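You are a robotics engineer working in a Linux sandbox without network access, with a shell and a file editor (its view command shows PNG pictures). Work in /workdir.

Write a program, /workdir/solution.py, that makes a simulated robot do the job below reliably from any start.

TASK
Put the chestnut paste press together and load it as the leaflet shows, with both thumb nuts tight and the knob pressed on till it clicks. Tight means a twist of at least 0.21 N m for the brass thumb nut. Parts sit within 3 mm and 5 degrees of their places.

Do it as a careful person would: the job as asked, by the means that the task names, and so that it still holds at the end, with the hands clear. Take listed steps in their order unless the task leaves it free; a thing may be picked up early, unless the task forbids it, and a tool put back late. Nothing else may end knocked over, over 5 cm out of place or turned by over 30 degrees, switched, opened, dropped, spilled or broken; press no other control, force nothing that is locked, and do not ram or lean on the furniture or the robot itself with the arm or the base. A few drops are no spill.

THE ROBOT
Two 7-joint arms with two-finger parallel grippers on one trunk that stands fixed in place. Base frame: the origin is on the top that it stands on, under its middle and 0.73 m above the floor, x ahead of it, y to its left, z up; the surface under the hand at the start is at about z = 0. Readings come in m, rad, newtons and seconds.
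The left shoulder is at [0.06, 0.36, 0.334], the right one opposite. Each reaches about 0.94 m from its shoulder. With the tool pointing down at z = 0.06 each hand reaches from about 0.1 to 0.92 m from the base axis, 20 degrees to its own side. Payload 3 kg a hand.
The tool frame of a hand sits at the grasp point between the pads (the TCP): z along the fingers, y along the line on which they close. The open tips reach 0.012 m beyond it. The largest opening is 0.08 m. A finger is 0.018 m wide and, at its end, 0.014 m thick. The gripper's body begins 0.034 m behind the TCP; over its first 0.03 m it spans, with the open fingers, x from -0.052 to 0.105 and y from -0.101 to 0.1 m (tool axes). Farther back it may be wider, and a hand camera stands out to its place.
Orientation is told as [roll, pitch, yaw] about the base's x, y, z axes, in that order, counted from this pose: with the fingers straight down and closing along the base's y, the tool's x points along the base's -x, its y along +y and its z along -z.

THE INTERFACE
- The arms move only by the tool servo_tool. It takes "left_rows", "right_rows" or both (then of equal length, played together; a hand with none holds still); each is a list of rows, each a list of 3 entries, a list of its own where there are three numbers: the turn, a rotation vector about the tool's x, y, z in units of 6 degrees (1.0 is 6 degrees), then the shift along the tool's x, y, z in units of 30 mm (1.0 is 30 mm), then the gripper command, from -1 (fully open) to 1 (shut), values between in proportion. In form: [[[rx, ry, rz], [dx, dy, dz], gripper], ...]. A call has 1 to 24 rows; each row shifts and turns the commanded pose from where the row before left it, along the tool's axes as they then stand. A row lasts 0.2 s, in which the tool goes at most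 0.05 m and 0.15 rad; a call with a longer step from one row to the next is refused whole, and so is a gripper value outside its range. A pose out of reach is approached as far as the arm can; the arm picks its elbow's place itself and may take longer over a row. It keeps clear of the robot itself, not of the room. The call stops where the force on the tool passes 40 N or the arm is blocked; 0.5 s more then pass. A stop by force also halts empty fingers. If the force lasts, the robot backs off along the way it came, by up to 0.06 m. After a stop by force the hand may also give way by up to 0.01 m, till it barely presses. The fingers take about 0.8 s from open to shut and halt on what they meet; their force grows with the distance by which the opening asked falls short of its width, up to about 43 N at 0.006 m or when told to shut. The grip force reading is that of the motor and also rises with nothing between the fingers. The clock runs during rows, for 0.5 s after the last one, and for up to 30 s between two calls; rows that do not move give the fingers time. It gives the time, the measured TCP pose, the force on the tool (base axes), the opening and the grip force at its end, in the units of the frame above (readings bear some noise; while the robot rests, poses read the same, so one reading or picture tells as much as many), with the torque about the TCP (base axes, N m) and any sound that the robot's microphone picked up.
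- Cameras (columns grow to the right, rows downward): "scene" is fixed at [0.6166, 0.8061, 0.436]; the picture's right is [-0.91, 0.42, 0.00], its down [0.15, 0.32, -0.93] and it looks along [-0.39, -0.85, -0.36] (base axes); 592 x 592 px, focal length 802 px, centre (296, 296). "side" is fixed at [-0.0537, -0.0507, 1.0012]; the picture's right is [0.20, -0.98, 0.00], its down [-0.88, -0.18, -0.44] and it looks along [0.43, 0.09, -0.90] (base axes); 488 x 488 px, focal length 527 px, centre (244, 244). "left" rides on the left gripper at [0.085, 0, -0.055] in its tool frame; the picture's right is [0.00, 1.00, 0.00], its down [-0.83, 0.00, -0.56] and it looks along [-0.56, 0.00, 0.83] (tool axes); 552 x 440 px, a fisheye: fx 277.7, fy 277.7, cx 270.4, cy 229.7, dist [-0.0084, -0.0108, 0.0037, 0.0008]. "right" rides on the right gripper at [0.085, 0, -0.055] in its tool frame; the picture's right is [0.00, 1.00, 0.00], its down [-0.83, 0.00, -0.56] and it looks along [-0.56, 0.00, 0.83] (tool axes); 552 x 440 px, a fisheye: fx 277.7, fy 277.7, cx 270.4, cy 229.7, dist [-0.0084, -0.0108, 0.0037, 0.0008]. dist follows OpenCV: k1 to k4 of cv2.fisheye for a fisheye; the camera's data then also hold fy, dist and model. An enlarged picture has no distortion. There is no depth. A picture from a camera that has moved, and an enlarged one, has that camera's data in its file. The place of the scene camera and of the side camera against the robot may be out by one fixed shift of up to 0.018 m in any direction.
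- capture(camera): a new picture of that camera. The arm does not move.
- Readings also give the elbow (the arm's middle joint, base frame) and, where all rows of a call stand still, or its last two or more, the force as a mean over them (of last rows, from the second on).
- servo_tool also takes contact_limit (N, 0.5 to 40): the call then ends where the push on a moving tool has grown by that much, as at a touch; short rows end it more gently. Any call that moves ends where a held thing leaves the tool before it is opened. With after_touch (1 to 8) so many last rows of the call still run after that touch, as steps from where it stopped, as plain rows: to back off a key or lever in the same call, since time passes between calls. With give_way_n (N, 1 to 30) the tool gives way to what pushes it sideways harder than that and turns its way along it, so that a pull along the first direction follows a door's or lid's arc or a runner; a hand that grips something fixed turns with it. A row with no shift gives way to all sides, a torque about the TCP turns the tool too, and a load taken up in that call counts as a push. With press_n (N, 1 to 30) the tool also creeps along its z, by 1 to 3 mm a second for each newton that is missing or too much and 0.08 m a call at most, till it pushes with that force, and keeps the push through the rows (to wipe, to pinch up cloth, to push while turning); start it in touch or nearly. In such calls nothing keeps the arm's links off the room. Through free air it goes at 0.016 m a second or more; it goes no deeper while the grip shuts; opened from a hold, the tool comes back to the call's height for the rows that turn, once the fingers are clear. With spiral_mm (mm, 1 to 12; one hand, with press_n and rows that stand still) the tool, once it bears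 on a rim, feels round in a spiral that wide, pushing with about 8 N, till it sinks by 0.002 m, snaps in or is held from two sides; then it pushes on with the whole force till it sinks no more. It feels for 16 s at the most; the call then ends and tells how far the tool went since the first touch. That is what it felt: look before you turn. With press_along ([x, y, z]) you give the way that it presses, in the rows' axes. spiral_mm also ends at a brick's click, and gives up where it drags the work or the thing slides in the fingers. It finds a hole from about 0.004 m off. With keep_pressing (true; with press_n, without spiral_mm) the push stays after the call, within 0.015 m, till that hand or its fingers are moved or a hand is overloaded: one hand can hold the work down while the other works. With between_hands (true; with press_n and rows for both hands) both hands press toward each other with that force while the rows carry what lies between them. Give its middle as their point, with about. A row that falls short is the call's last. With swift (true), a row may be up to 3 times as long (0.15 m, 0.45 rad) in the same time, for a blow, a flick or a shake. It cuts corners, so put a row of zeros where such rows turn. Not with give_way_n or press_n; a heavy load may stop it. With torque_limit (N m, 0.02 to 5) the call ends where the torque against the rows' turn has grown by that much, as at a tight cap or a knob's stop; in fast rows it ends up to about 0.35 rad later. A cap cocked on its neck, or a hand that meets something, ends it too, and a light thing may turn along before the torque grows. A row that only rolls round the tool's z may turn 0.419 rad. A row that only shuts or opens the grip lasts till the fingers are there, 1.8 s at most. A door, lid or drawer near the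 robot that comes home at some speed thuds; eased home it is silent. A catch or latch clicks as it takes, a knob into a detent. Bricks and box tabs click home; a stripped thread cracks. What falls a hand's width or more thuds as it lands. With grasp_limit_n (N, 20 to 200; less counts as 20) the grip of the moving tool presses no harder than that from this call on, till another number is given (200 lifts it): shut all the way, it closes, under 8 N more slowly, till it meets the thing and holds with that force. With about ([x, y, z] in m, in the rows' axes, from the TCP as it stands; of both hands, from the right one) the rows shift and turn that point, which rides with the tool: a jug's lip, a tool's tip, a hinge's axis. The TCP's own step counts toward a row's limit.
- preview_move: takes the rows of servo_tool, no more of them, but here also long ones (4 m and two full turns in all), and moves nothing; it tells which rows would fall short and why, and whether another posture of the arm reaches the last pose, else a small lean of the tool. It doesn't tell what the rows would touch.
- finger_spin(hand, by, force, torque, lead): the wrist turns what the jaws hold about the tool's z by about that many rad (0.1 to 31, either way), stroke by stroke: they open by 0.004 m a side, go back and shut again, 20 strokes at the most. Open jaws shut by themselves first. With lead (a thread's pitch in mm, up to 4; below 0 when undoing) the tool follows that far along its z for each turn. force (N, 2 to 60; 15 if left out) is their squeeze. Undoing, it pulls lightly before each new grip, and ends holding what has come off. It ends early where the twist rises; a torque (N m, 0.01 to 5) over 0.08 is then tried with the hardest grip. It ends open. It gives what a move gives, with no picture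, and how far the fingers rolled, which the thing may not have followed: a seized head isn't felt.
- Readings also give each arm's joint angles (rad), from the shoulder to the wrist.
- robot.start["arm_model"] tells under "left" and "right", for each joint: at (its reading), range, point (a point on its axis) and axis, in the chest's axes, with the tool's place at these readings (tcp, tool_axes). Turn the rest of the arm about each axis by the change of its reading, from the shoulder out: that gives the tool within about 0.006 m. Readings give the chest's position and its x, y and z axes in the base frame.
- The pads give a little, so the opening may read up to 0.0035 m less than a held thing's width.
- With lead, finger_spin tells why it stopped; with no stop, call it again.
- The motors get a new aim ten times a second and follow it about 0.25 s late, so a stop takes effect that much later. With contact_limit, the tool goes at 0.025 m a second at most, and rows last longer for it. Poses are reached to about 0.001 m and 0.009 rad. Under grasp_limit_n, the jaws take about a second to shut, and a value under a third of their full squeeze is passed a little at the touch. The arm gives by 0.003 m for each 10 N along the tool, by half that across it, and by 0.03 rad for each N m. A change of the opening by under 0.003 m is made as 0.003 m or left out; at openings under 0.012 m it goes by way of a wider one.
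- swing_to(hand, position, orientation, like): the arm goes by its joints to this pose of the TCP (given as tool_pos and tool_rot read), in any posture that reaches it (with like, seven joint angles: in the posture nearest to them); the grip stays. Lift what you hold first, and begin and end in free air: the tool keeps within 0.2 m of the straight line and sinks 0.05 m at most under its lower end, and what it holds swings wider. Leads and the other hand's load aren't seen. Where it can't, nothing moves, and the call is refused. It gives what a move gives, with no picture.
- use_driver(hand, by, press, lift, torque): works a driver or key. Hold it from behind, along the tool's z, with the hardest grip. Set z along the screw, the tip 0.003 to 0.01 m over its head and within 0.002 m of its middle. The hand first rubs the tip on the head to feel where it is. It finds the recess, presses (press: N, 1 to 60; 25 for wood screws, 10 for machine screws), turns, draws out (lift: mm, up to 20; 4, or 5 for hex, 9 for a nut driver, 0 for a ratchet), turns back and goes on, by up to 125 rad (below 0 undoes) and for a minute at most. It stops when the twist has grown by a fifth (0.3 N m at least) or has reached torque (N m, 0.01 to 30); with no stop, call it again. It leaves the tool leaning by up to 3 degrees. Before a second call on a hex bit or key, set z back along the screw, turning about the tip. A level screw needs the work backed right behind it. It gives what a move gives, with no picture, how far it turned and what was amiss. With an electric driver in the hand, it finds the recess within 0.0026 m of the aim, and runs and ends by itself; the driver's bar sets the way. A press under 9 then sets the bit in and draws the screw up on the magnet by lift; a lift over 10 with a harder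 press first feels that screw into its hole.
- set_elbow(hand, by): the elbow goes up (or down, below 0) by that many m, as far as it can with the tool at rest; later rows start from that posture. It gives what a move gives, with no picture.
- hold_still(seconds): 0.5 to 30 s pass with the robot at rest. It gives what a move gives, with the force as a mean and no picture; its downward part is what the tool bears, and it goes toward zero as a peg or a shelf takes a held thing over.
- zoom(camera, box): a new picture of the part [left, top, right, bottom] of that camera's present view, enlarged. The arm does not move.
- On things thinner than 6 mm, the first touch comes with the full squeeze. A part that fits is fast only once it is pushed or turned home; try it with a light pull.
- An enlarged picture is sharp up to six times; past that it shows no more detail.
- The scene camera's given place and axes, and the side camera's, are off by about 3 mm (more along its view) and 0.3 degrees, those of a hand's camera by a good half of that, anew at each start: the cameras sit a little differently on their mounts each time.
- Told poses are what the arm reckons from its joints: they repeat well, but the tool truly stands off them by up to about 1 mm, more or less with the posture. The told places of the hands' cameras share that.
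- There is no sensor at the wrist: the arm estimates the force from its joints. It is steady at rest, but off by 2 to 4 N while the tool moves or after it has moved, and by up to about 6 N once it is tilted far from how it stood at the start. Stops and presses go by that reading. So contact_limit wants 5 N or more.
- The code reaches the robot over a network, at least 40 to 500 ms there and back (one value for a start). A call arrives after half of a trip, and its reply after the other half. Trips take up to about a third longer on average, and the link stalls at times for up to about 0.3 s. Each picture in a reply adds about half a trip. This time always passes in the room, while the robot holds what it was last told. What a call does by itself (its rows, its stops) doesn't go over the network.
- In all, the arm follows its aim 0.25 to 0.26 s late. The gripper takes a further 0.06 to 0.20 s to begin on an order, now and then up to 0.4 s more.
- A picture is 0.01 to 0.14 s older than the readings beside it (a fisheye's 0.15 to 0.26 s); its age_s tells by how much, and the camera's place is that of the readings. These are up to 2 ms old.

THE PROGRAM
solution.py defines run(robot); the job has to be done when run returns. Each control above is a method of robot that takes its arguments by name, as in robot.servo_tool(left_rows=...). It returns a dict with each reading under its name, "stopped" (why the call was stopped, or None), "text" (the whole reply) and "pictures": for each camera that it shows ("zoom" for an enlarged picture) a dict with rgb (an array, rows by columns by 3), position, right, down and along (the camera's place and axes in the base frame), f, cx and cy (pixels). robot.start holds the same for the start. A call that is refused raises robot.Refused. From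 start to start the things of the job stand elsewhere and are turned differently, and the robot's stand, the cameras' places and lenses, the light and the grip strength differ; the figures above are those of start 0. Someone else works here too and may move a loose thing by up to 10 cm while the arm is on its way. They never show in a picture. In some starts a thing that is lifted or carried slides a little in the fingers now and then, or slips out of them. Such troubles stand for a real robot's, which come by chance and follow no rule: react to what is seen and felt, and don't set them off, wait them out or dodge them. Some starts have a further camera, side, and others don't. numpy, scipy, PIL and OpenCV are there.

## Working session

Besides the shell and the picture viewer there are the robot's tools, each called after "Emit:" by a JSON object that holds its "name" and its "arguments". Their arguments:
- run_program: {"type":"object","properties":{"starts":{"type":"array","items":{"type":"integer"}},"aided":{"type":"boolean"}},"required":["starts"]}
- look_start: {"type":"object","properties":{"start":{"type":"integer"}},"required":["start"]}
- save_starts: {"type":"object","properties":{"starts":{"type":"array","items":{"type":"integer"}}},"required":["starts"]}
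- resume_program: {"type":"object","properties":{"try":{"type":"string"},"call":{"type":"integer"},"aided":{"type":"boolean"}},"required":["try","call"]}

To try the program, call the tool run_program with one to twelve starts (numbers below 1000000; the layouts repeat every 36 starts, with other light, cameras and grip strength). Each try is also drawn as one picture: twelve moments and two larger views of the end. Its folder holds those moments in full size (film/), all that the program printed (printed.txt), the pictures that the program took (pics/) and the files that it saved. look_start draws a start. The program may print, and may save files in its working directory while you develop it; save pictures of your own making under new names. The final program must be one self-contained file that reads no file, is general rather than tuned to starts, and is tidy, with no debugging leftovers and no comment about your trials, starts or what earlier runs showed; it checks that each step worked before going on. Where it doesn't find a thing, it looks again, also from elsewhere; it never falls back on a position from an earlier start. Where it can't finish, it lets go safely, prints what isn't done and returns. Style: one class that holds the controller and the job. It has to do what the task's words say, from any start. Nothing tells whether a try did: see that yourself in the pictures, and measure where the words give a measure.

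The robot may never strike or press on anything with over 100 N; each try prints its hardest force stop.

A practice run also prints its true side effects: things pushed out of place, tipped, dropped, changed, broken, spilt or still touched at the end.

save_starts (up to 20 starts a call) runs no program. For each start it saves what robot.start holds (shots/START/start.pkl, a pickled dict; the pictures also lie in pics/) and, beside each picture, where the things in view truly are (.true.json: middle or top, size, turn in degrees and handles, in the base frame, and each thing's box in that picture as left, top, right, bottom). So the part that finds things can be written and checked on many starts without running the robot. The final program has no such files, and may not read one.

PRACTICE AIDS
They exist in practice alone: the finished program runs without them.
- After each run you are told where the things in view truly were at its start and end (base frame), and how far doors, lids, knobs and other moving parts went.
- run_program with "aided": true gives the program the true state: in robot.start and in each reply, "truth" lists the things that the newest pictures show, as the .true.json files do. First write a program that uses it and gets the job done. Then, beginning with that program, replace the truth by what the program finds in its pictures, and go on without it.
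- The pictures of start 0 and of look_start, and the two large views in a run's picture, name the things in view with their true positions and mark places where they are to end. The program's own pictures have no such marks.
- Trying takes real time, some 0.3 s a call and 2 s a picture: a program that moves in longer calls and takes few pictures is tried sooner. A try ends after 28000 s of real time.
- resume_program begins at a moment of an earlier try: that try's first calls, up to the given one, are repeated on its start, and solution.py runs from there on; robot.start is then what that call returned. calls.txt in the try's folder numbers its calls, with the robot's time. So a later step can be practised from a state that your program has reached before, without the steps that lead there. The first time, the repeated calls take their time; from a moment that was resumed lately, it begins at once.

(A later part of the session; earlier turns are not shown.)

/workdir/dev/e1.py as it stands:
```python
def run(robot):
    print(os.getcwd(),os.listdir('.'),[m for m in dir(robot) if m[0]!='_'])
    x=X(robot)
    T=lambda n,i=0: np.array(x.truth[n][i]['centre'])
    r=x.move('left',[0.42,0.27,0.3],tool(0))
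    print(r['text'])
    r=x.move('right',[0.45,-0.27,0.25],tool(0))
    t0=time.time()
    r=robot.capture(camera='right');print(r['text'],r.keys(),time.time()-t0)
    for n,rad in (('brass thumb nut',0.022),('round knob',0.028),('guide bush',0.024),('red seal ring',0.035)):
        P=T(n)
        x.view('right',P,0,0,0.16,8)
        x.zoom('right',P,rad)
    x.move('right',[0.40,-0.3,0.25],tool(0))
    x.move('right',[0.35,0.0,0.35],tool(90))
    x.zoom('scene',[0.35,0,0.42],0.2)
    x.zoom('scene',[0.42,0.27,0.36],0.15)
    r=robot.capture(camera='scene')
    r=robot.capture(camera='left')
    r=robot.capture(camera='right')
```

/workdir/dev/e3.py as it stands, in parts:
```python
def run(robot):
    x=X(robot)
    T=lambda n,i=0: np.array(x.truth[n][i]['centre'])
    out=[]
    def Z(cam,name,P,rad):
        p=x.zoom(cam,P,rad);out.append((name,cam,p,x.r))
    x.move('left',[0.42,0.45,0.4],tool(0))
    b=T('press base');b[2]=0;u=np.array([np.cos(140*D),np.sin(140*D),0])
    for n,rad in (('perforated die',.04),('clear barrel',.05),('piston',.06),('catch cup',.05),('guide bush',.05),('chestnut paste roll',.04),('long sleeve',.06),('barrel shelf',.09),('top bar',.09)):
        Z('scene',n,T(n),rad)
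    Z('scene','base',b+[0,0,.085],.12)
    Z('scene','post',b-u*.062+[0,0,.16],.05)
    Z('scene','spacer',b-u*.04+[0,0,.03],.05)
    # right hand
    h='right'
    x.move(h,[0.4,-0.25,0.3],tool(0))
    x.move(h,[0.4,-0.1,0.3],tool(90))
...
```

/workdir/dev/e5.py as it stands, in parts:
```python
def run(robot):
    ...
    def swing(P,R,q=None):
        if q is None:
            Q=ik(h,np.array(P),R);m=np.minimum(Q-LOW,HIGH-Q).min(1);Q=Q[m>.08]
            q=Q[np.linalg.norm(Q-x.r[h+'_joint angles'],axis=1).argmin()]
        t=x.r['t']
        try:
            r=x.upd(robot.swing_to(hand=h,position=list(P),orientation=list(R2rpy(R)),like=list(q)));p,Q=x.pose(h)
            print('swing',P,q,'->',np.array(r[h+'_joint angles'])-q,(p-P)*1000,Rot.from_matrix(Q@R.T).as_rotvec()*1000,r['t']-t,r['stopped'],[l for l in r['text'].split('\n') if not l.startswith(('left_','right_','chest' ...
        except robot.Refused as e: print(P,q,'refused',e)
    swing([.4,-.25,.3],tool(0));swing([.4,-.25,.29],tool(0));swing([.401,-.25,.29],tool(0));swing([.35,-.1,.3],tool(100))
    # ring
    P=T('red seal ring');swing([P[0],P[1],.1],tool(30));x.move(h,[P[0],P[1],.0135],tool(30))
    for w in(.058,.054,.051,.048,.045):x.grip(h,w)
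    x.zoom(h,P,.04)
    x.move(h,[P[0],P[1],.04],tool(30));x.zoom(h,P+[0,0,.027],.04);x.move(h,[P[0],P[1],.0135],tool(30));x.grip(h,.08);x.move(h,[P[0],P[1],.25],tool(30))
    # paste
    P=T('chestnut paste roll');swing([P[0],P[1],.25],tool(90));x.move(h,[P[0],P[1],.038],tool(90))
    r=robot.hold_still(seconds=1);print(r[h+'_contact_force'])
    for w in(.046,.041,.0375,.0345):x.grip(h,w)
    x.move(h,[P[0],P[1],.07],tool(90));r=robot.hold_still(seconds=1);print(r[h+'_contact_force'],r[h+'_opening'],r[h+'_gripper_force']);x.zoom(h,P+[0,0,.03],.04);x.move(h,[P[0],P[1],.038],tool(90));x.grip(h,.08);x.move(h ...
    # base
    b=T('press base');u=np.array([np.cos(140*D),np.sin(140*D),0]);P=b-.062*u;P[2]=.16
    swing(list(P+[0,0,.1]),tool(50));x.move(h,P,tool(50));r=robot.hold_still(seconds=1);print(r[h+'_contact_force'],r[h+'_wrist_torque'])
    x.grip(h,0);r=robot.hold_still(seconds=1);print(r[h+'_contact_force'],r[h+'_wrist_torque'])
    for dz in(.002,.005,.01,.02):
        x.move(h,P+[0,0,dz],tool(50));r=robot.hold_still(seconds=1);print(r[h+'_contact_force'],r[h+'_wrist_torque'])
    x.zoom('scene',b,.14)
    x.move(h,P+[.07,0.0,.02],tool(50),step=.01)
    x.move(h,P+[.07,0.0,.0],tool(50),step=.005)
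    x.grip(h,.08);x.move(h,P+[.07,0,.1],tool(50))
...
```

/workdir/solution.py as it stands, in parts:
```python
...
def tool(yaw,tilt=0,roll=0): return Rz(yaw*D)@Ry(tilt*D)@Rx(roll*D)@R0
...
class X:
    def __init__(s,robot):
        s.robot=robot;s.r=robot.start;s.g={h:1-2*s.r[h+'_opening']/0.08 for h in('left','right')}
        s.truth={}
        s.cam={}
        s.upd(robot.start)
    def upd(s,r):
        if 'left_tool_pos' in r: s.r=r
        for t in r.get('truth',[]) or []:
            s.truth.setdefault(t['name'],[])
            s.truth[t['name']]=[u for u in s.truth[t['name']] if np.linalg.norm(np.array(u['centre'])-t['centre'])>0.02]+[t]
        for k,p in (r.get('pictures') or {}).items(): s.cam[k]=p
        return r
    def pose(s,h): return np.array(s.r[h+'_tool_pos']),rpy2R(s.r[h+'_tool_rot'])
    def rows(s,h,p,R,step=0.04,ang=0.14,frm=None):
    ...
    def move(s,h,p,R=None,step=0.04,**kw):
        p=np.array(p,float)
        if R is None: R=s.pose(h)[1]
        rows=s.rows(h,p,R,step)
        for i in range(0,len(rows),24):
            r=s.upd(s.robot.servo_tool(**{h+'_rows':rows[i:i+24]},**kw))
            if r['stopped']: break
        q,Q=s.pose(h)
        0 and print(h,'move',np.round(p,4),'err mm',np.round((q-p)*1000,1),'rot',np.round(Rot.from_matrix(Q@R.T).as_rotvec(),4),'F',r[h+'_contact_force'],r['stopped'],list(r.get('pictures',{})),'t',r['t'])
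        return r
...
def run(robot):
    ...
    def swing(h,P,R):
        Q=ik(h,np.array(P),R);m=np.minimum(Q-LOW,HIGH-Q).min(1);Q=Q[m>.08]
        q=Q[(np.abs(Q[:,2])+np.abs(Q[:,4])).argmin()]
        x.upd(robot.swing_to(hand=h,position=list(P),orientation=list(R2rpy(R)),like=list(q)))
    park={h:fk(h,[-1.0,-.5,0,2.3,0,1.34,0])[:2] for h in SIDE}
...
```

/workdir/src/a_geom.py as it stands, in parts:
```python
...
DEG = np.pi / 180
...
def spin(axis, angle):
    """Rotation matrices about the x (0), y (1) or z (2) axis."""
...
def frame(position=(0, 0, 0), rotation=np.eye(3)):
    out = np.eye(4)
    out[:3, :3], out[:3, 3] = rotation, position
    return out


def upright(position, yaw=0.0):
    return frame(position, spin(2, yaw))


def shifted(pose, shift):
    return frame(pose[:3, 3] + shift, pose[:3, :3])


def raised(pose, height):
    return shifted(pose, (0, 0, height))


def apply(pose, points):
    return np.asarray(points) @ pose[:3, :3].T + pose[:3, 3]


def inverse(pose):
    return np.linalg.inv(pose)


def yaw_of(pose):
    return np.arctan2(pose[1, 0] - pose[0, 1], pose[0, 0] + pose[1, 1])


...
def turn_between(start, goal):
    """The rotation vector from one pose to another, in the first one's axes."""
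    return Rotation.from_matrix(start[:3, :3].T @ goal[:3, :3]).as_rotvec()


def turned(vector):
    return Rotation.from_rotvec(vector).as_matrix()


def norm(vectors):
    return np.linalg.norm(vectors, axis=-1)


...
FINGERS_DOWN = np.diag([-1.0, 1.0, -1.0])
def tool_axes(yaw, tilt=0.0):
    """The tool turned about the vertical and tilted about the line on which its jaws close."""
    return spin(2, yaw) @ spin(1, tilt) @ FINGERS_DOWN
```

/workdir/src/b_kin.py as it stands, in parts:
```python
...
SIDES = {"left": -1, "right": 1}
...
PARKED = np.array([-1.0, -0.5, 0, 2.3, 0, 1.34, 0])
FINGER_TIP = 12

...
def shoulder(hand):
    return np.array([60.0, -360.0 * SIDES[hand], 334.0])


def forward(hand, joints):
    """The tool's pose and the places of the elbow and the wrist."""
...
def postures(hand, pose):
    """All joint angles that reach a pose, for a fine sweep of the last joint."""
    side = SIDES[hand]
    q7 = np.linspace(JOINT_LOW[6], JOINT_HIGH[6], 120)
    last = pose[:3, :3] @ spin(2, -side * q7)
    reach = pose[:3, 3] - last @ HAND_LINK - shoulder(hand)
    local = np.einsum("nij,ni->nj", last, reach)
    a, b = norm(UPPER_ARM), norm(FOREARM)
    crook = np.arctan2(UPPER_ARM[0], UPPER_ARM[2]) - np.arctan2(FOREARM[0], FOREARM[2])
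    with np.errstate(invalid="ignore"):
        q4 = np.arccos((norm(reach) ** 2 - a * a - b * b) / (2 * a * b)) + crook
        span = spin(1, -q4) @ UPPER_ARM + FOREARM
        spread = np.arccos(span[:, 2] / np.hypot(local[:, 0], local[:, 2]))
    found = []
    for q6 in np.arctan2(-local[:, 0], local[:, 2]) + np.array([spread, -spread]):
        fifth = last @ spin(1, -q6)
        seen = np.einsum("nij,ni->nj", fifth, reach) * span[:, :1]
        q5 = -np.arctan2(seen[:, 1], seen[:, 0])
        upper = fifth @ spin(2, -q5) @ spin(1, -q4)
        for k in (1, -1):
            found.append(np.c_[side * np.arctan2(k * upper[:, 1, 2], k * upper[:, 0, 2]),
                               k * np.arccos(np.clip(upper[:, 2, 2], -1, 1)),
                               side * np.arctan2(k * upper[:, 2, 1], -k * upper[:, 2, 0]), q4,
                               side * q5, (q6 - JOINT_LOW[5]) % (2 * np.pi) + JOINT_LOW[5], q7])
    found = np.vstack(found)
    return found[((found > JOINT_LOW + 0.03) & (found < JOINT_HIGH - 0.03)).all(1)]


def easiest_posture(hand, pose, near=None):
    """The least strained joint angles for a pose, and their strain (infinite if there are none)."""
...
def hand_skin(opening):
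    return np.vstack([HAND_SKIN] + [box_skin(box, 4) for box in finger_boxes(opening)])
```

```bash
cd /workdir/src
sed -i 's/JOINT_HIGH\[6\], 120)/JOINT_HIGH[6], 500)/' b_kin.py
cat > c_parts.py <<'E'
# ----------------------------------------------------------------------------------------------
# The parts of the press
# ----------------------------------------------------------------------------------------------

POST = 62
POST_TOP = 178


def shape(*lathes, slab=None, holes=()):
    """Turned bodies (x, outline as (radius, z) corners) and a slab with round holes (x, radius).

    A slab is (half length, half width, corner radius, thickness).
    """
    return Record(lathes=lathes, slab=slab, holes=holes,
                  height=max([z for _, outline in lathes for _, z in outline] + [slab[3] if slab else 0]),
                  radius=np.hypot(*slab[:2]) if slab else max(r for r, _ in lathes[0][1]))


def turned_part(*outline):
    return shape((0, outline))


POST_OUTLINE = ((0, 15), (8, 15), (8, 59.4), (7.4, 60), (4, 60), (4, 176.8), (2.8, 178), (0, 178))
SHAPES = {
    "base": shape((-POST, POST_OUTLINE), (POST, POST_OUTLINE),
                  (0, ((23.8, 15), (27.3, 15), (27.3, 19), (23.8, 19))), slab=(95, 55, 12, 15)),
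    "cup": turned_part((0, 0), (22.2, 0), (22.2, 6.4), (27, 21), (25.9, 21), (18.3, 2.4), (0, 2.4)),
    "shelf": shape(slab=(78, 28, 0, 8), holes=((-POST, 4.8), (0, 18.6), (POST, 4.8))),
    "die": turned_part((0, 0), (17.5, 0), (17.5, 8.5), (27, 8.5), (27, 15.5), (26.5, 16), (19.5, 16),
                       (19.5, 27.3), (18.2, 30), (0, 30)),
    "ring": turned_part((20.1, 0), (27, 0), (27, 6.4), (26.4, 7), (20.9, 7), (20.1, 6.2)),
    "barrel": turned_part((20.1, 0), (24.6, 0), (24.6, 50), (20.1, 50)),
    "paste": turned_part((0, 0), (18.4, 0), (18.4, 35), (0, 35)),
    "piston": turned_part((0, 0), (19.3, 0), (19.3, 11.2), (18.5, 12), (6, 12), (6, 75.5), (4, 75.5),
                          (4, 84), (3, 85), (0, 85)),
    "sleeve": turned_part((4.6, 0), (9, 0), (9, 81.4), (8.4, 82), (5.4, 82), (4.6, 81.2)),
    "bar": shape(slab=(78, 17, 0, 10), holes=((-POST, 4.8), (0, 10.6), (POST, 4.8))),
    "bush": turned_part((6.6, 0), (9.8, 0), (9.8, 10), (15, 10), (15, 17.4), (14.4, 18), (7.2, 18),
                        (6.6, 17.4)),
    "nut": turned_part((4.4, 0), (7.9, 0), (7.9, 4.3), (14, 4.3), (14, 13.4), (13.4, 14), (5.2, 14),
                       (4.4, 13.2)),
    "knob": turned_part((0, 0), (12.7, 0), (12.7, 12), (19, 12), (19, 21), (0, 25)),
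}


def step(kind, seat, entry, width, tip, at=0, spots=((0, 0),), short=0):
    """One step of the leaflet.

    The part ends with its underside at the height seat, at the distance at along the line of
    the posts; its underside meets what guides it at the height entry. It is gripped across width
    at one of the spots, with the finger tips tip above its underside, and is let go short of
    its seat where the hand cannot follow it all the way.
    """
    return Record(kind=kind, seat=seat, entry=entry, width=width, tip=tip, at=at, spots=spots,
                  short=short)


LEAFLET = [
    step("cup", 15, 19, 54, 10),
    step("shelf", 60, POST_TOP, 11.7, 1.5, spots=((0, -22.15), (0, 22.15))),
    step("die", 59.5, 68, 39, 19),
    step("ring", 76, 90, 54, 1.5),
    step("barrel", 83, 90, 49.2, 33),
    step("paste", 90, 133, 36.8, 25, short=20),
    step("piston", 125, 133, 12, 57),
    step("sleeve", 68, POST_TOP, 18, 71, at=-POST),
    step("sleeve", 68, POST_TOP, 18, 71, at=POST),
    step("bar", 150, POST_TOP, 34, 2, spots=((-42, 0), (42, 0))),
    step("bush", 150, 210, 30, 12.5, short=5),
    step("nut", 160, POST_TOP, 28, 8, at=-POST),
    step("nut", 160, POST_TOP, 28, 8, at=POST),
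    step("knob", 200, 210, 38, 10),
]


E
cat > d_room.py <<'E'
# ----------------------------------------------------------------------------------------------
# The room as a map of heights
# ----------------------------------------------------------------------------------------------

CELL = 2
MAP_CORNER = np.array([-300, -1000])
MAP_SIZE = (650, 1000)
MARGINS = (0, 2, 4, 6, 10, 14, 20, 30, 64)


def cell_of(points):
    index = ((points[..., :2] - MAP_CORNER) // CELL).astype(int)
    return np.clip(index[..., 0], 0, MAP_SIZE[0] - 1), np.clip(index[..., 1], 0, MAP_SIZE[1] - 1)


def stamp(heights, outline, top):
    """Raises the map to top within the convex hull of some points."""
    corners = np.round(((outline[:, :2] - MAP_CORNER) / CELL - 0.5)[:, ::-1] * 16).astype(np.int32)
    patch = cv2.fillConvexPoly(np.zeros(MAP_SIZE, np.uint8), cv2.convexHull(corners), 1, shift=4)
    np.maximum(heights, top, out=heights, where=patch > 0)


def circle(radius, z=0, x=0, y=0, count=24):
    angles = (np.arange(count) + 0.5) * 2 * np.pi / count
    return np.c_[x + radius * np.cos(angles), y + radius * np.sin(angles), np.full(count, z)]


def stamp_part(heights, kind, pose, holes=True):
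    form = SHAPES[kind]
    if form.slab:
        a, b, _, top = form.slab
        corners = apply(pose, [(x, y, top) for x in (-a, a) for y in (-b, b)])
        stamp(heights, corners, corners[:, 2].max())
    for x, outline in form.lathes:
        for radius, z in outline:
            rim = apply(pose, circle(radius, z, x))
            stamp(heights, rim, rim[:, 2].max())


def robot_heights():
    """The robot's own feet and the pole between them."""
    heights = np.zeros(MAP_SIZE, np.float32)
    stamp(heights, circle(57), 57)
    stamp(heights, np.array([(x, y) for x in (-100, 68) for y in (-27, 27)]), 107)
    stamp(heights, np.array([(x, y) for x in (-130, 8) for y in (-22, 22)]), 500)
    for hand in SIDES:
        x, y, _ = shoulder(hand)
        stamp(heights, np.vstack([circle(82, 0, x, y), circle(97, 0, x - 70, y)]), 140)
        stamp(heights, circle(75, 0, x, y), 400)
    return heights


def widened(heights):
    """The map grown sideways by each of the margins."""
    maps = [heights]
    for more in np.diff(MARGINS) // CELL:
        disc = cv2.getStructuringElement(cv2.MORPH_ELLIPSE, (2 * more + 1,) * 2)
        maps.append(cv2.dilate(maps[-1], disc))
    return np.array(maps)


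def clearance(maps, points):
    """The widest of the margins that the points keep from everything; -1 if they touch."""
    i, j = cell_of(points)
    kept = int((maps[:-1, i, j] < points[:, 2]).all(1).sum())
    return MARGINS[kept - 1] if kept else -1


def arm_is_clear(maps, hand, joints):
    """Whether wrist and forearm pass over everything but the arm's own foot."""
    pose, elbow, wrist = forward(hand, joints)
    points = np.vstack([np.linspace(elbow, wrist, 9), apply(pose, [(0, 0, -207)])])
    points = points[norm(points[:, :2] - shoulder(hand)[:2]) > 145]
    return bool((maps[-1][cell_of(points)] < points[:, 2] - 62).all())


E
cd /workdir; cat > dev/p1.py <<'E'
NAMES={'press base':'base','catch cup':'cup','barrel shelf':'shelf','perforated die':'die','red seal ring':'ring','clear barrel':'barrel','chestnut paste roll':'paste','piston':'piston','long sleeve':'sleeve','top bar':'bar','guide bush':'bush','brass thumb nut':'nut','round knob':'knob'}
import pickle,time
def tpose(t):
    k=NAMES[t['name']];c=np.array(t['centre'])*1000
    return upright((c[0],c[1],(c[2]-SHAPES[k].height/2+t['foot_top_z'][0]*1000)/2),t['yaw']*DEG)
class Job:
    def __init__(s,robot):
        s.robot=robot;s.state={};s.aim={h:None for h in SIDES};s.truth=[];s.shots=[];s.leaf=None
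        s.note(robot.start)
        for h in SIDES:s.aim[h]=s.opening(h)
    def note(s,r):
        if 'left_tool_pos' in r:s.state=r
        for t in r.get('truth') or []:
            if t['name'] in NAMES:
                k=NAMES[t['name']];p=tpose(t)
                same=[u for u in s.truth if u.kind==k]
                if k in('nut','sleeve'):
                    same=sorted(same,key=lambda u:norm(u.pose[:3,3]-p[:3,3]))
                    if len(same)<2 and (not same or norm(same[0].pose[:3,3]-p[:3,3])>20):same=[]
                if same:same[0].pose=p;same[0].raw=t
                else:s.truth.append(Record(kind=k,pose=p,raw=t))
            if t['name']=='press leaflet':s.leaf=t
        return r
    def call(s,name,**kw):
        r=s.note(getattr(s.robot,name)(**kw));return r
    def pose(s,h): return frame(np.array(s.state[h+'_tool_pos'])*1000,Rotation.from_euler('xyz',s.state[h+'_tool_rot']).as_matrix()@FINGERS_DOWN)
    def opening(s,h): return s.state[h+'_opening']*1000
    def force(s,h): return np.array(s.state[h+'_contact_force'])
    def joints(s,h): return np.array(s.state[h+'_joint angles'])
    def log(s,h,what,goal=None):
        P=s.pose(h);e='' if goal is None else f' err {np.round(P[:3,3]-goal[:3,3],1)} rot {np.round(turn_between(goal,P)*1000)}'
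        print(f"{s.state['t']:6.1f} {h} {what} z={P[2,3]:.1f}{e} F{np.round(s.force(h),1)} w={s.opening(h):.1f} g={s.state[h+'_gripper_force']} {s.state['stopped'] or ''}",s.state.get('sound',''))
    def glide(s,h,goal,step=40,start=None,log=True,**kw):
        start=s.pose(h) if start is None else start
        turn=turn_between(start,goal);way=goal[:3,3]-start[:3,3]
        n=int(np.ceil(max(norm(way)/step,norm(turn)/.14,1e-6)));g=float(np.clip(1-s.aim[h]/40,-1,1))
        rows=[[list(turn/n/(6*DEG)),list(way@start[:3,:3]@turned(turn*i/n)/n/30),g] for i in range(n)]
        for i in range(0,n,24):
            r=s.call('servo_tool',**{h+'_rows':rows[i:i+24]},**kw)
            if r['stopped']:break
        if log:s.log(h,'glide',goal)
        return r['stopped']
    def lift(s,h,dz,**kw): return s.glide(h,raised(s.pose(h),dz),**kw)
    def grip(s,h,w,**kw):
        s.aim[h]=w;s.call('servo_tool',**{h+'_rows':[[[0,0,0],[0,0,0],float(np.clip(1-w/40,-1,1))]]},**kw);s.log(h,f'grip {w}')
    def swing(s,h,q):
        P=forward(h,q)[0]
        s.call('swing_to',hand=h,position=list(P[:3,3]/1000),orientation=list(Rotation.from_matrix(P[:3,:3]@FINGERS_DOWN).as_euler('xyz')),like=list(q));s.log(h,f'swing dq {np.round(s.joints(h)-q,2)}',P)
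    def camera(s,h):
        a=34.2*DEG;return s.pose(h)@frame((85,0,-55),np.array([[0,1,0],[-np.cos(a),0,-np.sin(a)],[-np.sin(a),0,np.cos(a)]]).T)
    def zoom(s,h,points,tag):
        q=apply(inverse(s.camera(h)),points);r=np.hypot(q[:,0],q[:,1])+1e-9;u=277.7*np.arctan2(r,q[:,2])[:,None]*q[:,:2]/r[:,None]+[270.4,229.7]
        lo,hi=u.min(0)-8,u.max(0)+8;c=(lo+hi)/2;w=min(max(hi-lo)/2,170);c=np.clip(c,w,np.array([552,440])-w)
        r=s.call('zoom',camera=h,box=[float(v) for v in(*(c-w),*(c+w))])
        s.shots.append((tag,h,r['pictures']['zoom'],{k:v for k,v in s.state.items() if k!='pictures'},[Record(kind=t.kind,pose=t.pose).__dict__ for t in s.truth]))
        pickle.dump(s.shots,open('shots.pkl','wb'))
    def maps(s,skip):
        H=robot_heights()
        for t in s.truth:
            if t is not skip:stamp_part(H,t.kind,t.pose)
        if s.leaf:
            c=np.array(s.leaf['centre'])*1000;x0=c[0]-96
            for k in range(0,170,5):stamp(H,np.array([(x,c[1]+y) for x in(x0+k-8,900) for y in(-215,215)]),8+k*1.6)
        return widened(H)
    def rate(s,maps,h,T,skin,crest):
        c=clearance(maps,apply(T,skin))
        if c<2:return None
        q,strain=easiest_posture(h,T)
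        if q is None or not arm_is_clear(maps,h,q):return None
        for z in np.linspace(T[2,3],max(crest,T[2,3]+30),4)[1:]:
            q,more=easiest_posture(h,raised(T,z-T[2,3]),q);strain=max(strain,more)
            if q is None:return None
        return Record(cost=strain+20/c,tool=T,joints=q,clear=c,strain=strain)
    def plan(s,part,st,goal):
        maps=s.maps(part);best=None;form=SHAPES[st.kind];wide=hand_skin(min(st.width+12,80));narrow=hand_skin(st.width+8);crest=280+st.tip
        for tilt in np.array([0] if st.kind=='nut' else[0,12,-12,24,-24,36,-36])*DEG:
            if best and best.cost<abs(tilt)*12+1.4:break
            for h in SIDES:
                for spot in st.spots:
                    def G(yaw):
                        R=tool_axes(yaw,tilt);return frame(np.r_[spot,st.tip+6*np.cos(tilt)+9*abs(np.sin(tilt))]-6*R[:,2],R)
                    for yaws in([[0],[np.pi]] if form.slab else[np.arange(0,360,10)*DEG]):
                        a=[s.rate(maps,h,part.pose@G(y),wide,crest) for y in yaws];a=[(r,y) for r,y in zip(a,yaws) if r]
                        if not a:continue
                        a,ya=min(a,key=lambda r:r[0].cost)
                        goals=[goal,goal@upright((0,0,0),np.pi)] if form.slab else[goal@upright((0,0,0),y-ya) for y in yaws]
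                        b=[(s.rate(maps,h,raised(g,st.short)@G(ya),narrow,crest),g) for g in goals];b=[r for r in b if r[0]]
                        if not b:continue
                        b,g=min(b,key=lambda r:r[0].cost);cost=a.cost+b.cost+abs(tilt)*12
                        if not best or cost<best.cost:best=Record(cost=cost,hand=h,pick=a,put=b,goal=g,grasp=G(ya),tilt=tilt)
        return best
    def base(s): return next(t for t in s.truth if t.kind=='base')
    def ready(s):
        for h in SIDES:
            P=s.pose(h);s.glide(h,frame((min(P[0,3],600),P[1,3],400),P[:3,:3]));s.swing(h,PARKED)
    def fetch(s,st):
        s.call('capture',camera='scene')
        part=next(t for t in s.truth if t.kind==st.kind and (t.pose[2,3]<30 and norm(t.pose[:2,3]-s.base().pose[:2,3])>40));B=s.base().pose;B[2,3]=0
        goal=B@frame((st.at,0,st.seat));t0=time.time();p=s.plan(part,st,goal);h=p.hand
        print('=====',st.kind,h,'tilt',round(p.tilt/DEG),'clear',p.pick.clear,p.put.clear,'strain',round(p.pick.strain,1),round(p.put.strain,1),'yaw rel',round((yaw_of(p.put.tool@frame(rotation=FINGERS_DOWN))-yaw_of(B))/DEG),'plan s',round(time.time()-t0,1))
        for o in SIDES:
            if o!=h and abs(s.joints(o)-PARKED).max()>.3:s.swing(o,PARKED)
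        s.grip(h,min(st.width+12,80));s.swing(h,p.pick.joints);form=SHAPES[st.kind]
        pts=lambda T:apply(T,np.vstack([circle(form.radius+4,0),circle(form.radius+4,form.height)]))
        s.glide(h,raised(p.pick.tool,form.height-st.tip+25));s.zoom(h,pts(part.pose),'pick '+st.kind)
        T=part.pose@p.grasp if form.slab else shifted(p.pick.tool,part.pose[:3,3]-(p.pick.tool@inverse(p.grasp))[:3,3])
        s.glide(h,raised(T,6),10);s.glide(h,T,2,contact_limit=8)
        if st.kind=='ring':s.grip(h,51)
        elif st.kind=='paste':s.grip(h,33.5)
        else:s.grip(h,0,grasp_limit_n=20 if st.kind in('cup','barrel') else 200)
        p.grasp=inverse(T@inverse(p.grasp))@s.pose(h);p.grasp[:3,3]-=p.grasp[:3,1]*(inverse(T)@s.pose(h))[1,3]
        s.lift(h,30,step=8);s.zoom(h,pts(s.pose(h)@inverse(p.grasp)),'held '+st.kind)
        print('   truth-held',np.round(part.pose[:3,3]-(s.pose(h)@inverse(p.grasp))[:3,3],1),part.raw['tilt'])
        s.glide(h,forward(h,p.pick.joints)[0]);s.swing(h,p.put.joints)
        over=raised(p.goal,st.entry-st.seat);top=max(st.entry,210 if st.kind=='bar' else 0)-st.entry
        s.glide(h,raised(over,top+25)@p.grasp,30);s.glide(h,raised(over,14)@p.grasp,5)
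        s.zoom(h,np.vstack([pts(raised(over,14)),pts(raised(over,-form.height))]),'over '+st.kind)
        print('   truth-held',np.round(part.pose[:3,3]-(s.pose(h)@inverse(p.grasp))[:3,3],1),part.raw['tilt'])
        for dz in(8,4,1.5):s.glide(h,raised(over,dz)@p.grasp,3)
        p.part=part;p.pts=pts
        return p
    def finish(s,st,p):
        h=p.hand;s.grip(h,st.width+8);s.lift(h,SHAPES[st.kind].height-st.tip+12,step=5);s.zoom(h,p.pts(p.goal),'done '+st.kind)
        print('   final',np.round(apply(inverse(s.base().pose),p.part.pose[:3,3]),1),p.part.raw)
        s.glide(h,forward(h,p.put.joints)[0])
    def put(s,st):
        p=s.fetch(st);h=p.hand;T=raised(p.goal,st.short)@p.grasp
        left=s.pose(h)[2,3]-T[2,3]
        stop=s.lift(h,-min(6,left-1),step=1.5,contact_limit=8)
        left=s.pose(h)[2,3]-T[2,3]
        if not stop and left>5:stop=s.lift(h,4-left,step=5,contact_limit=10)
        if not stop:stop=s.lift(h,T[2,3]-s.pose(h)[2,3]-(0 if st.short or st.kind in('piston','ring') else 2),step=1,contact_limit=6)
        s.log(h,'seat',T)
        s.finish(st,p)
def run(robot):
    s=Job(robot);s.ready()
    for st in LEAFLET[:11]:s.put(st)
E
cat src/a_geom.py src/b_kin.py src/c_parts.py src/d_room.py dev/p1.py > solution.py; python3 -c "import solution"
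```

```text
(no output)
```

Emit:
{"name": "run_program", "arguments": {"starts": [0], "aided": true}}

```text
start 0: the program crashed; ended at 13 s after 7 calls; force stops 0; side effects: none; picture: runs/009_start0/film.png
truly, at the start (base frame, m): press base middle [0.181, 0.006, 0.089], turned 140.0 degrees; catch cup middle [0.152, -0.158, 0.01], turned -56.0 degrees; barrel shelf middle [0.269, 0.281, 0.019], turned -13.0 degrees; perforated die middle [0.302, 0.167, 0.015], turned 177.0 degrees; red seal ring middle [0.314, -0.142, 0.004], turned -94.0 degrees; clear barrel middle [0.398, 0.026, 0.025], turned 164.0 degrees; chestnut paste roll middle [0.417, 0.106, 0.018], turned 11.0 degrees; piston middle [0.206, -0.3, 0.043], turned 98.0 degrees; long sleeve middle [0.446, 0.323, 0.053], turned -121.0 degrees; long sleeve middle [0.418, 0.275, 0.053], turned -121.0 degrees; top bar middle [0.289, 0.365, 0.02], turned -13.0 degrees; guide bush middle [0.433, -0.175, 0.009], turned 98.0 degrees; brass thumb nut middle [0.38, -0.273, 0.007], turned 87.0 degrees; brass thumb nut middle [0.425, -0.343, 0.007], turned -160.0 degrees; round knob middle [0.461, -0.23, 0.013], turned -99.0 degrees; press leaflet middle [0.595, 0.109, 0.133], turned -88.0 degrees
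truly, at the end (base frame, m): press base middle [0.181, 0.006, 0.089], turned 140.0 degrees; catch cup middle [0.152, -0.158, 0.01], turned -56.0 degrees; barrel shelf middle [0.269, 0.281, 0.019], turned -13.0 degrees; perforated die middle [0.302, 0.167, 0.015], turned 177.0 degrees; red seal ring middle [0.314, -0.142, 0.004], turned -94.0 degrees; clear barrel middle [0.398, 0.026, 0.025], turned 164.0 degrees; chestnut paste roll middle [0.417, 0.106, 0.018], turned 11.0 degrees; piston middle [0.206, -0.3, 0.043], turned 98.0 degrees; long sleeve middle [0.446, 0.323, 0.053], turned -121.0 degrees; long sleeve middle [0.418, 0.275, 0.053], turned -121.0 degrees; top bar middle [0.289, 0.365, 0.02], turned -13.0 degrees; guide bush middle [0.433, -0.175, 0.009], turned 98.0 degrees; brass thumb nut middle [0.38, -0.273, 0.007], turned 87.0 degrees; brass thumb nut middle [0.425, -0.343, 0.007], turned -160.0 degrees; round knob middle [0.461, -0.23, 0.013], turned -99.0 degrees; docker frame middle [0.306, -0.736, 0.072], turned -90.0 degrees
   1.2 left glide z=400.1 err [0.  0.  0.1] rot [0. 0. 0.] F[-2.6  0.  -0.9] w=80.0 g=0.0  
   4.3 left swing dq [-0.03  0.    0.02 -0.    0.01  0.   -0.02] z=436.8 err [-0.2 -0.  -0.3] rot [-0.  4.  5.] F[-1.9 -1.1 -0.1] w=80.0 g=0.1  
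   5.8 right glide z=400.2 err [-0.3 -0.8  0.2] rot [ 0. -1.  0.] F[-1.6  1.   1.2] w=80.0 g=0.1  
   9.0 right swing dq [-0.03  0.    0.02 -0.    0.01  0.   -0.01] z=437.6 err [-0.1  0.   0.5] rot [ 2.  4. -0.] F[-1.3  0.4  0.1] w=80.0 g=0.0  
===== cup left tilt 0 clear 30 6 strain 0.0 0.7 yaw rel 30 plan s 0.7
  12.0 left grip 66 z=436.7 F[-1.3 -0.4 -1.1] w=65.9 g=0.0  
Traceback (most recent call last):
  File "solution.py", line 473, in run
    for st in LEAFLET[:11]:s.put(st)
                           ~~~~~^^^^
  File "solution.py", line 463, in put
    p=s.fetch(st);h=p.hand;T=raised(p.goal,st.short)@p.grasp
  File "solution.py", line 439, in fetch
    s.grip(h,min(st.width+12,80));s.swing(h,p.pick.joints);form=SHAPES[st.kind]
                                  ~~~~~~~^^^^^^^^^^^^^^^^^
  File "solution.py", line 384, in swing
    s.call('swing_to',hand=h,position=list(P[:3,3]/1000),orientation=list(Rotation.from_matrix(P[:3,:3]@FINGERS_DOWN).as_euler('xyz')),like=list(q));s.log(h,f'swing dq {np.round(s.joints(h)-q,2)}',P)
    ~~~~~~^^^^^^^^^^^^^^^^^^^^^^^^^^^^^^^^^^^^^^^^^^^^^^^^^^^^^^^^^^^^^^^^^^^^^^^^^^^^^^^^^^^^^^^^^^^^^^^^^^^^^^^^^^^^^^^^^^^^^^^^^^^^^^^^^^^^^^^^^^
  File "solution.py", line 361, in call
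    r=s.note(getattr(s.robot,name)(**kw));return r
             ~~~~~~~~~~~~~~~~~~~~~^^^^^^
Refused: it found no way there; nothing moved
```

```bash
cd /workdir; cat >> src/d_room.py <<'E'
def legs(hand, start, goal):
    """Splits a move by the joints until each leg keeps close to a straight line."""
    path = np.array([forward(hand, q)[0][:3, 3] for q in np.linspace(start, goal, 9)])
    stray = norm(path - np.linspace(path[0], path[-1], 9)).max()
    if stray < 150 and path[:, 2].min() > min(path[0, 2], path[-1, 2]) - 35:
        return [goal]
    middle = (start + goal) / 2
    return legs(hand, start, middle) + legs(hand, middle, goal)


E
python3 - <<'E'
s=open('/workdir/dev/p1.py').read()
s=s.replace("""    def swing(s,h,q):
""","""    def swing(s,h,q):
        for k in legs(h,s.joints(h),q):s.swing1(h,k)
    def swing1(s,h,q):
""")
open('/workdir/dev/p1.py','w').write(s)
E
cat src/a_geom.py src/b_kin.py src/c_parts.py src/d_room.py dev/p1.py > solution.py; python3 -c "import solution"
```

```text
(no output)
```

Emit:
{"name": "run_program", "arguments": {"starts": [0], "aided": true}}

```text
start 0: the program crashed; ended at 16 s after 8 calls; force stops 0; side effects: none; picture: runs/010_start0/film.png
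truly, at the start (base frame, m): press base middle [0.181, 0.006, 0.089], turned 140.0 degrees; catch cup middle [0.152, -0.158, 0.01], turned -56.0 degrees; barrel shelf middle [0.269, 0.281, 0.019], turned -13.0 degrees; perforated die middle [0.302, 0.167, 0.015], turned 177.0 degrees; red seal ring middle [0.314, -0.142, 0.004], turned -94.0 degrees; clear barrel middle [0.398, 0.026, 0.025], turned 164.0 degrees; chestnut paste roll middle [0.417, 0.106, 0.018], turned 11.0 degrees; piston middle [0.206, -0.3, 0.043], turned 98.0 degrees; long sleeve middle [0.446, 0.323, 0.053], turned -121.0 degrees; long sleeve middle [0.418, 0.275, 0.053], turned -121.0 degrees; top bar middle [0.289, 0.365, 0.02], turned -13.0 degrees; guide bush middle [0.433, -0.175, 0.009], turned 98.0 degrees; brass thumb nut middle [0.38, -0.273, 0.007], turned 87.0 degrees; brass thumb nut middle [0.425, -0.343, 0.007], turned -160.0 degrees; round knob middle [0.461, -0.23, 0.013], turned -99.0 degrees; press leaflet middle [0.595, 0.109, 0.133], turned -88.0 degrees
truly, at the end (base frame, m): press base middle [0.181, 0.006, 0.089], turned 140.0 degrees; catch cup middle [0.152, -0.158, 0.01], turned -56.0 degrees; barrel shelf middle [0.269, 0.281, 0.019], turned -13.0 degrees; perforated die middle [0.302, 0.167, 0.015], turned 177.0 degrees; red seal ring middle [0.314, -0.142, 0.004], turned -94.0 degrees; clear barrel middle [0.398, 0.026, 0.025], turned 164.0 degrees; chestnut paste roll middle [0.417, 0.106, 0.018], turned 11.0 degrees; piston middle [0.206, -0.3, 0.043], turned 98.0 degrees; long sleeve middle [0.446, 0.323, 0.053], turned -121.0 degrees; long sleeve middle [0.418, 0.275, 0.053], turned -121.0 degrees; top bar middle [0.289, 0.365, 0.02], turned -13.0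 degrees; guide bush middle [0.433, -0.175, 0.009], turned 98.0 degrees; brass thumb nut middle [0.38, -0.273, 0.007], turned 87.0 degrees; brass thumb nut middle [0.425, -0.343, 0.007], turned -160.0 degrees; round knob middle [0.461, -0.23, 0.013], turned -99.0 degrees; press leaflet middle [0.595, 0.109, 0.133], turned -88.0 degrees
   1.2 left glide z=400.3 err [0.1 0.  0.3] rot [0. 0. 0.] F[-2.8  0.1 -0.8] w=80.0 g=0.0  
   4.3 left swing dq [-0.02  0.    0.02 -0.    0.01  0.   -0.  ] z=436.6 err [-0.4  0.1 -0.5] rot [-2.  2. -4.] F[-0.7 -0.3  0.3] w=80.0 g=0.1  
   6.0 right glide z=400.3 err [-0.4 -0.6  0.3] rot [ 0. -1.  0.] F[-1.3  1.1  1.5] w=80.0 g=0.1  
   9.2 right swing dq [-0.02 -0.    0.02 -0.    0.01  0.   -0.01] z=437.3 err [-0.7 -0.3  0.2] rot [-5. -0. -0.] F[-2.5 -0.2 -1.2] w=80.0 g=0.0  
===== cup left tilt 0 clear 30 6 strain 0.0 0.7 yaw rel 30 plan s 0.7
  11.9 left grip 66 z=437.0 F[-0.9 -0.5 -0.1] w=65.9 g=0.0  
  15.2 left swing dq [-0.  0.  0. -0. -0.  0.  0.] z=371.1 err [ 0.1 -0.2 -0.1] rot [-2.  4. -2.] F[-2.1  1.7  0.6] w=65.9 g=0.1  
Traceback (most recent call last):
  File "solution.py", line 485, in run
    for st in LEAFLET[:11]:s.put(st)
                           ~~~~~^^^^
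  File "solution.py", line 475, in put
    p=s.fetch(st);h=p.hand;T=raised(p.goal,st.short)@p.grasp
  File "solution.py", line 451, in fetch
    s.grip(h,min(st.width+12,80));s.swing(h,p.pick.joints);form=SHAPES[st.kind]
                                  ~~~~~~~^^^^^^^^^^^^^^^^^
  File "solution.py", line 393, in swing
    for k in legs(h,s.joints(h),q):s.swing1(h,k)
                                   ~~~~~~~~^^^^^
  File "solution.py", line 396, in swing1
    s.call('swing_to',hand=h,position=list(P[:3,3]/1000),orientation=list(Rotation.from_matrix(P[:3,:3]@FINGERS_DOWN).as_euler('xyz')),like=list(q));s.log(h,f'swing dq {np.round(s.joints(h)-q,2)}',P)
    ~~~~~~^^^^^^^^^^^^^^^^^^^^^^^^^^^^^^^^^^^^^^^^^^^^^^^^^^^^^^^^^^^^^^^^^^^^^^^^^^^^^^^^^^^^^^^^^^^^^^^^^^^^^^^^^^^^^^^^^^^^^^^^^^^^^^^^^^^^^^^^^^
  File "solution.py", line 371, in call
    r=s.note(getattr(s.robot,name)(**kw));return r
             ~~~~~~~~~~~~~~~~~~~~~^^^^^^
Refused: it found no way there; nothing moved
```

```bash
cd /workdir; cat > dev/p2.py <<'E'
def run(robot):
    s=Job(robot);s.ready();s.call('capture',camera='scene');h='left'
    st=LEAFLET[0];part=next(t for t in s.truth if t.kind=='cup');B=s.base().pose;B[2,3]=0
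    p=s.plan(part,st,B@frame((0,0,15)));print(p.pick.joints,forward(h,p.pick.joints))
    L=legs(h,s.joints(h),p.pick.joints);print(L);s.swing1(h,L[0])
    def prev(goal):
        start=s.pose(h);turn=turn_between(start,goal);way=goal[:3,3]-start[:3,3]
        return robot.preview_move(**{h+'_rows':[[list(turn/(6*DEG)),list(way@start[:3,:3]/30),-1]]})['text']
    print(prev(forward(h,p.pick.joints)[0]))
    q0=s.joints(h)
    for f in(.25,.5,.75,.9,1):
        try:s.swing1(h,q0+f*(p.pick.joints-q0))
        except robot.Refused as e:print(f,e)
    print(prev(forward(h,p.pick.joints)[0]))
    s.glide(h,forward(h,p.pick.joints)[0]);print(s.joints(h))
    print(prev(p.pick.tool))
    s.call('capture',camera='scene')
E
cat src/a_geom.py src/b_kin.py src/c_parts.py src/d_room.py dev/p1.py dev/p2.py > solution.py; python3 -c "import solution"
```

```text
(no output)
```

Emit:
{"name": "run_program", "arguments": {"starts": [0], "aided": true}}

```text
start 0: the program ran to its end; ended at 25 s after 16 calls; force stops 0; side effects: none; picture: runs/011_start0/film.png
truly, at the start (base frame, m): press base middle [0.181, 0.006, 0.089], turned 140.0 degrees; catch cup middle [0.152, -0.158, 0.01], turned -56.0 degrees; barrel shelf middle [0.269, 0.281, 0.019], turned -13.0 degrees; perforated die middle [0.302, 0.167, 0.015], turned 177.0 degrees; red seal ring middle [0.314, -0.142, 0.004], turned -94.0 degrees; clear barrel middle [0.398, 0.026, 0.025], turned 164.0 degrees; chestnut paste roll middle [0.417, 0.106, 0.018], turned 11.0 degrees; piston middle [0.206, -0.3, 0.043], turned 98.0 degrees; long sleeve middle [0.446, 0.323, 0.053], turned -121.0 degrees; long sleeve middle [0.418, 0.275, 0.053], turned -121.0 degrees; top bar middle [0.289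, 0.365, 0.02], turned -13.0 degrees; guide bush middle [0.433, -0.175, 0.009], turned 98.0 degrees; brass thumb nut middle [0.38, -0.273, 0.007], turned 87.0 degrees; brass thumb nut middle [0.425, -0.343, 0.007], turned -160.0 degrees; round knob middle [0.461, -0.23, 0.013], turned -99.0 degrees; press leaflet middle [0.595, 0.109, 0.133], turned -88.0 degrees
truly, at the end (base frame, m): press base middle [0.181, 0.006, 0.089], turned 140.0 degrees; catch cup middle [0.152, -0.158, 0.01], turned -56.0 degrees; barrel shelf middle [0.269, 0.281, 0.019], turned -13.0 degrees; perforated die middle [0.302, 0.167, 0.015], turned 177.0 degrees; red seal ring middle [0.314, -0.142, 0.004], turned -94.0 degrees; clear barrel middle [0.398, 0.026, 0.025], turned 164.0 degrees; chestnut paste roll middle [0.417, 0.106, 0.018], turned 11.0 degrees; piston middle [0.206, -0.3, 0.043], turned 98.0 degrees; long sleeve middle [0.446, 0.323, 0.053], turned -121.0 degrees; long sleeve middle [0.418, 0.275, 0.053], turned -121.0 degrees; top bar middle [0.289, 0.365, 0.02], turned -13.0 degrees; guide bush middle [0.433, -0.175, 0.009], turned 98.0 degrees; brass thumb nut middle [0.38, -0.273, 0.007], turned 87.0 degrees; brass thumb nut middle [0.425, -0.343, 0.007], turned -160.0 degrees; round knob middle [0.461, -0.23, 0.013], turned -99.0 degrees; docker frame middle [0.306, -0.736, 0.072], turned -90.0 degrees
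 1.5] w=80.0 g=0.1  
   9.2 right swing dq [-0.02 -0.    0.02 -0.    0.01  0.   -0.01] z=437.3 err [-0.7 -0.3  0.2] rot [-5. -0. -0.] F[-2.5 -0.2 -1.2] w=80.0 g=0.0  
[ 1.37360103e+00 -1.74877362e-02  2.13537756e-02  2.20390513e+00
  4.57344435e-04  9.55171321e-01 -1.50255912e+00] (array([[ 9.70295726e-01,  2.41921896e-01,  9.86378367e-16,
         1.52000000e+02],
       [ 2.41921896e-01, -9.70295726e-01, -5.00013226e-15,
        -1.58000000e+02],
       [-2.39743752e-16,  5.08764450e-15, -1.00000000e+00,
         2.90000000e+02],
       [ 0.00000000e+00,  0.00000000e+00,  0.00000000e+00,
         1.00000000e+00]]), array([ 73.34718859, 284.2032961 , 651.39401733]), array([136.58240172, -71.36110768, 497.        ]))
[array([ 0.17530052, -0.25824387,  0.02117689,  2.25195257,  0.00372867,
        1.14758566, -0.75377956]), array([ 1.37360103e+00, -1.74877362e-02,  2.13537756e-02,  2.20390513e+00,
        4.57344435e-04,  9.55171321e-01, -1.50255912e+00])]
  13.7 left swing dq [-0.03  0.    0.02 -0.    0.01  0.   -0.01] z=371.3 err [-0.  -0.2  0.1] rot [4. 3. 1.] F[-2.9  0.2 -0.5] w=80.0 g=0.0  
left hand would fall short: row 1 (row 1: the arm would meet the other arm; short by 0.01 m and 0.035 rad; no clear posture reaches the last pose from here; it does with the tool turned by [-0.262, -0.07, 0.0] rad about the base axes)
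  15.7 left swing dq [-0.01 -0.    0.01  0.   -0.   -0.   -0.  ] z=352.9 err [-0.4 -0.7  0. ] rot [-4. -0.  2.] F[-1.1  0.5  0.4] w=80.0 g=0.1  
  18.1 left swing dq [-0.04 -0.    0.03 -0.    0.    0.   -0.  ] z=332.5 err [ 0.2  0.6 -0.3] rot [1. 1. 1.] F[-2.   0.4 -0.5] w=80.0 g=0.2  
  19.7 left swing dq [-0.03  0.    0.03 -0.    0.    0.   -0.  ] z=312.3 err [0.  0.1 0.5] rot [ 1. -1. -2.] F[-1.6  0.2 -0.7] w=80.0 g=0.0  
  21.1 left swing dq [-0.13  0.    0.13 -0.    0.    0.01 -0.01] z=298.9 err [-0.   0.3  0.1] rot [6. 2. 3.] F[-1.7  0.  -0.8] w=80.0 g=0.1  
1 it found no way there; nothing moved
left hand would fall short: row 1 (row 1: the arm would meet the other arm; short by 0.011 m and 0.035 rad; no clear posture reaches the last pose from here; it does with the tool turned by [-0.262, -0.07, 0.0] rad about the base axes)
  23.5 left glide z=291.9 err [9.9 3.3 1.9] rot [ -7.   0. -33.] F[-0.5  0.3 -0.9] w=80.0 g=0.1  
[ 1.166 -0.028  0.209  2.213  0.007  0.949 -1.492]
left hand would fall short: row 1 (row 1: the arm would meet the other arm; short by 0.265 m and 0.035 rad; another posture of the arm reaches the last pose)
```

```bash
cd /workdir; python3 - <<'E'
s=open('src/d_room.py').read()
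a=s.index('def robot_heights');b=s.index('def widened')
s=s[:a]+'''def robot_heights():
    """The robot's feet and the leaning pole between them, with the room that the arms leave."""
    heights = np.zeros(MAP_SIZE, np.float32)
    stamp(heights, circle(65), 65)
    stamp(heights, np.array([(x, y) for x in (-100, 80) for y in (-38, 38)]), 120)
    for z in range(100, 700, 25):
        stamp(heights, np.vstack([circle(36, 0, 5 - z / 5), circle(36, 0, -200)]), z + 25)
    for hand in SIDES:
        x, y, _ = shoulder(hand)
        stamp(heights, np.vstack([circle(88, 0, x, y), circle(100, 0, x - 70, y)]), 140)
        stamp(heights, circle(80, 0, x, y), 400)
    return heights


def stamp_shoulder(heights, hand, joints):
    """The housing and the upper arm of an arm that stands idle."""
    x, y, _ = shoulder(hand)
    dx, dy, _ = spin(2, SIDES[hand] * joints[0]) @ (0, 62, 0)
    stamp(heights, np.vstack([circle(82, 0, x + dx, y + dy), circle(82, 0, x - dx, y - dy)]), 420)
    stamp(heights, circle(95, 0, x, y), 700)


'''+s[b:]
open('src/d_room.py','w').write(s)
s=open('src/b_kin.py').read()
s=s.replace("FINGER_TIP = 12","PARKED_BACK = np.array([-2.1, -0.2, 0, 2.2, 0, 1.6, 0])\nFINGER_TIP = 12")
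open('src/b_kin.py','w').write(s)
s=open('dev/p1.py').read()
s=s.replace("def maps(s,skip):\n        H=robot_heights()","def maps(s,skip,h):\n        H=robot_heights();stamp_shoulder(H,'left' if h=='right' else 'right',PARKED_BACK)")
s=s.replace("maps=s.maps(part);best","M={h:s.maps(part,h) for h in SIDES};best").replace("            for h in SIDES:\n                for spot","            for h in SIDES:\n                maps=M[h]\n                for spot")
s=s.replace("if o!=h and abs(s.joints(o)-PARKED).max()>.3:s.swing(o,PARKED)","q=PARKED_BACK if min(norm(T[:2,3]-shoulder(o)[:2]) for T in(p.pick.tool,p.put.tool))<340 else PARKED\n            if o!=h and abs(s.joints(o)-q).max()>.3:s.swing(o,q)")
s=s.replace("s.log(h,f'swing dq {np.round(s.joints(h)-q,2)}',P)","s.log(h,f'swing dq {abs(s.joints(h)-q).max():.2f}',P)")
open('dev/p1.py','w').write(s)
E
cat src/a_geom.py src/b_kin.py src/c_parts.py src/d_room.py dev/p1.py > solution.py; python3 -c "
from solution import *
print(forward('right',PARKED_BACK))"
```

```text
(array([[ 4.52724993e-01,  8.63209367e-01,  2.23404722e-01,
        -1.36330267e+02],
       [ 7.74090265e-01, -5.04846105e-01,  3.81987792e-01,
        -6.95694629e+02],
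       [ 4.42520443e-01,  0.00000000e+00, -8.96758416e-01,
         3.50737120e+02],
       [ 0.00000000e+00,  0.00000000e+00,  0.00000000e+00,
         1.00000000e+00]]), array([  50.87440982, -375.60335882,  660.09125839]), array([-142.73524552, -706.64615868,  575.30791087]))
```

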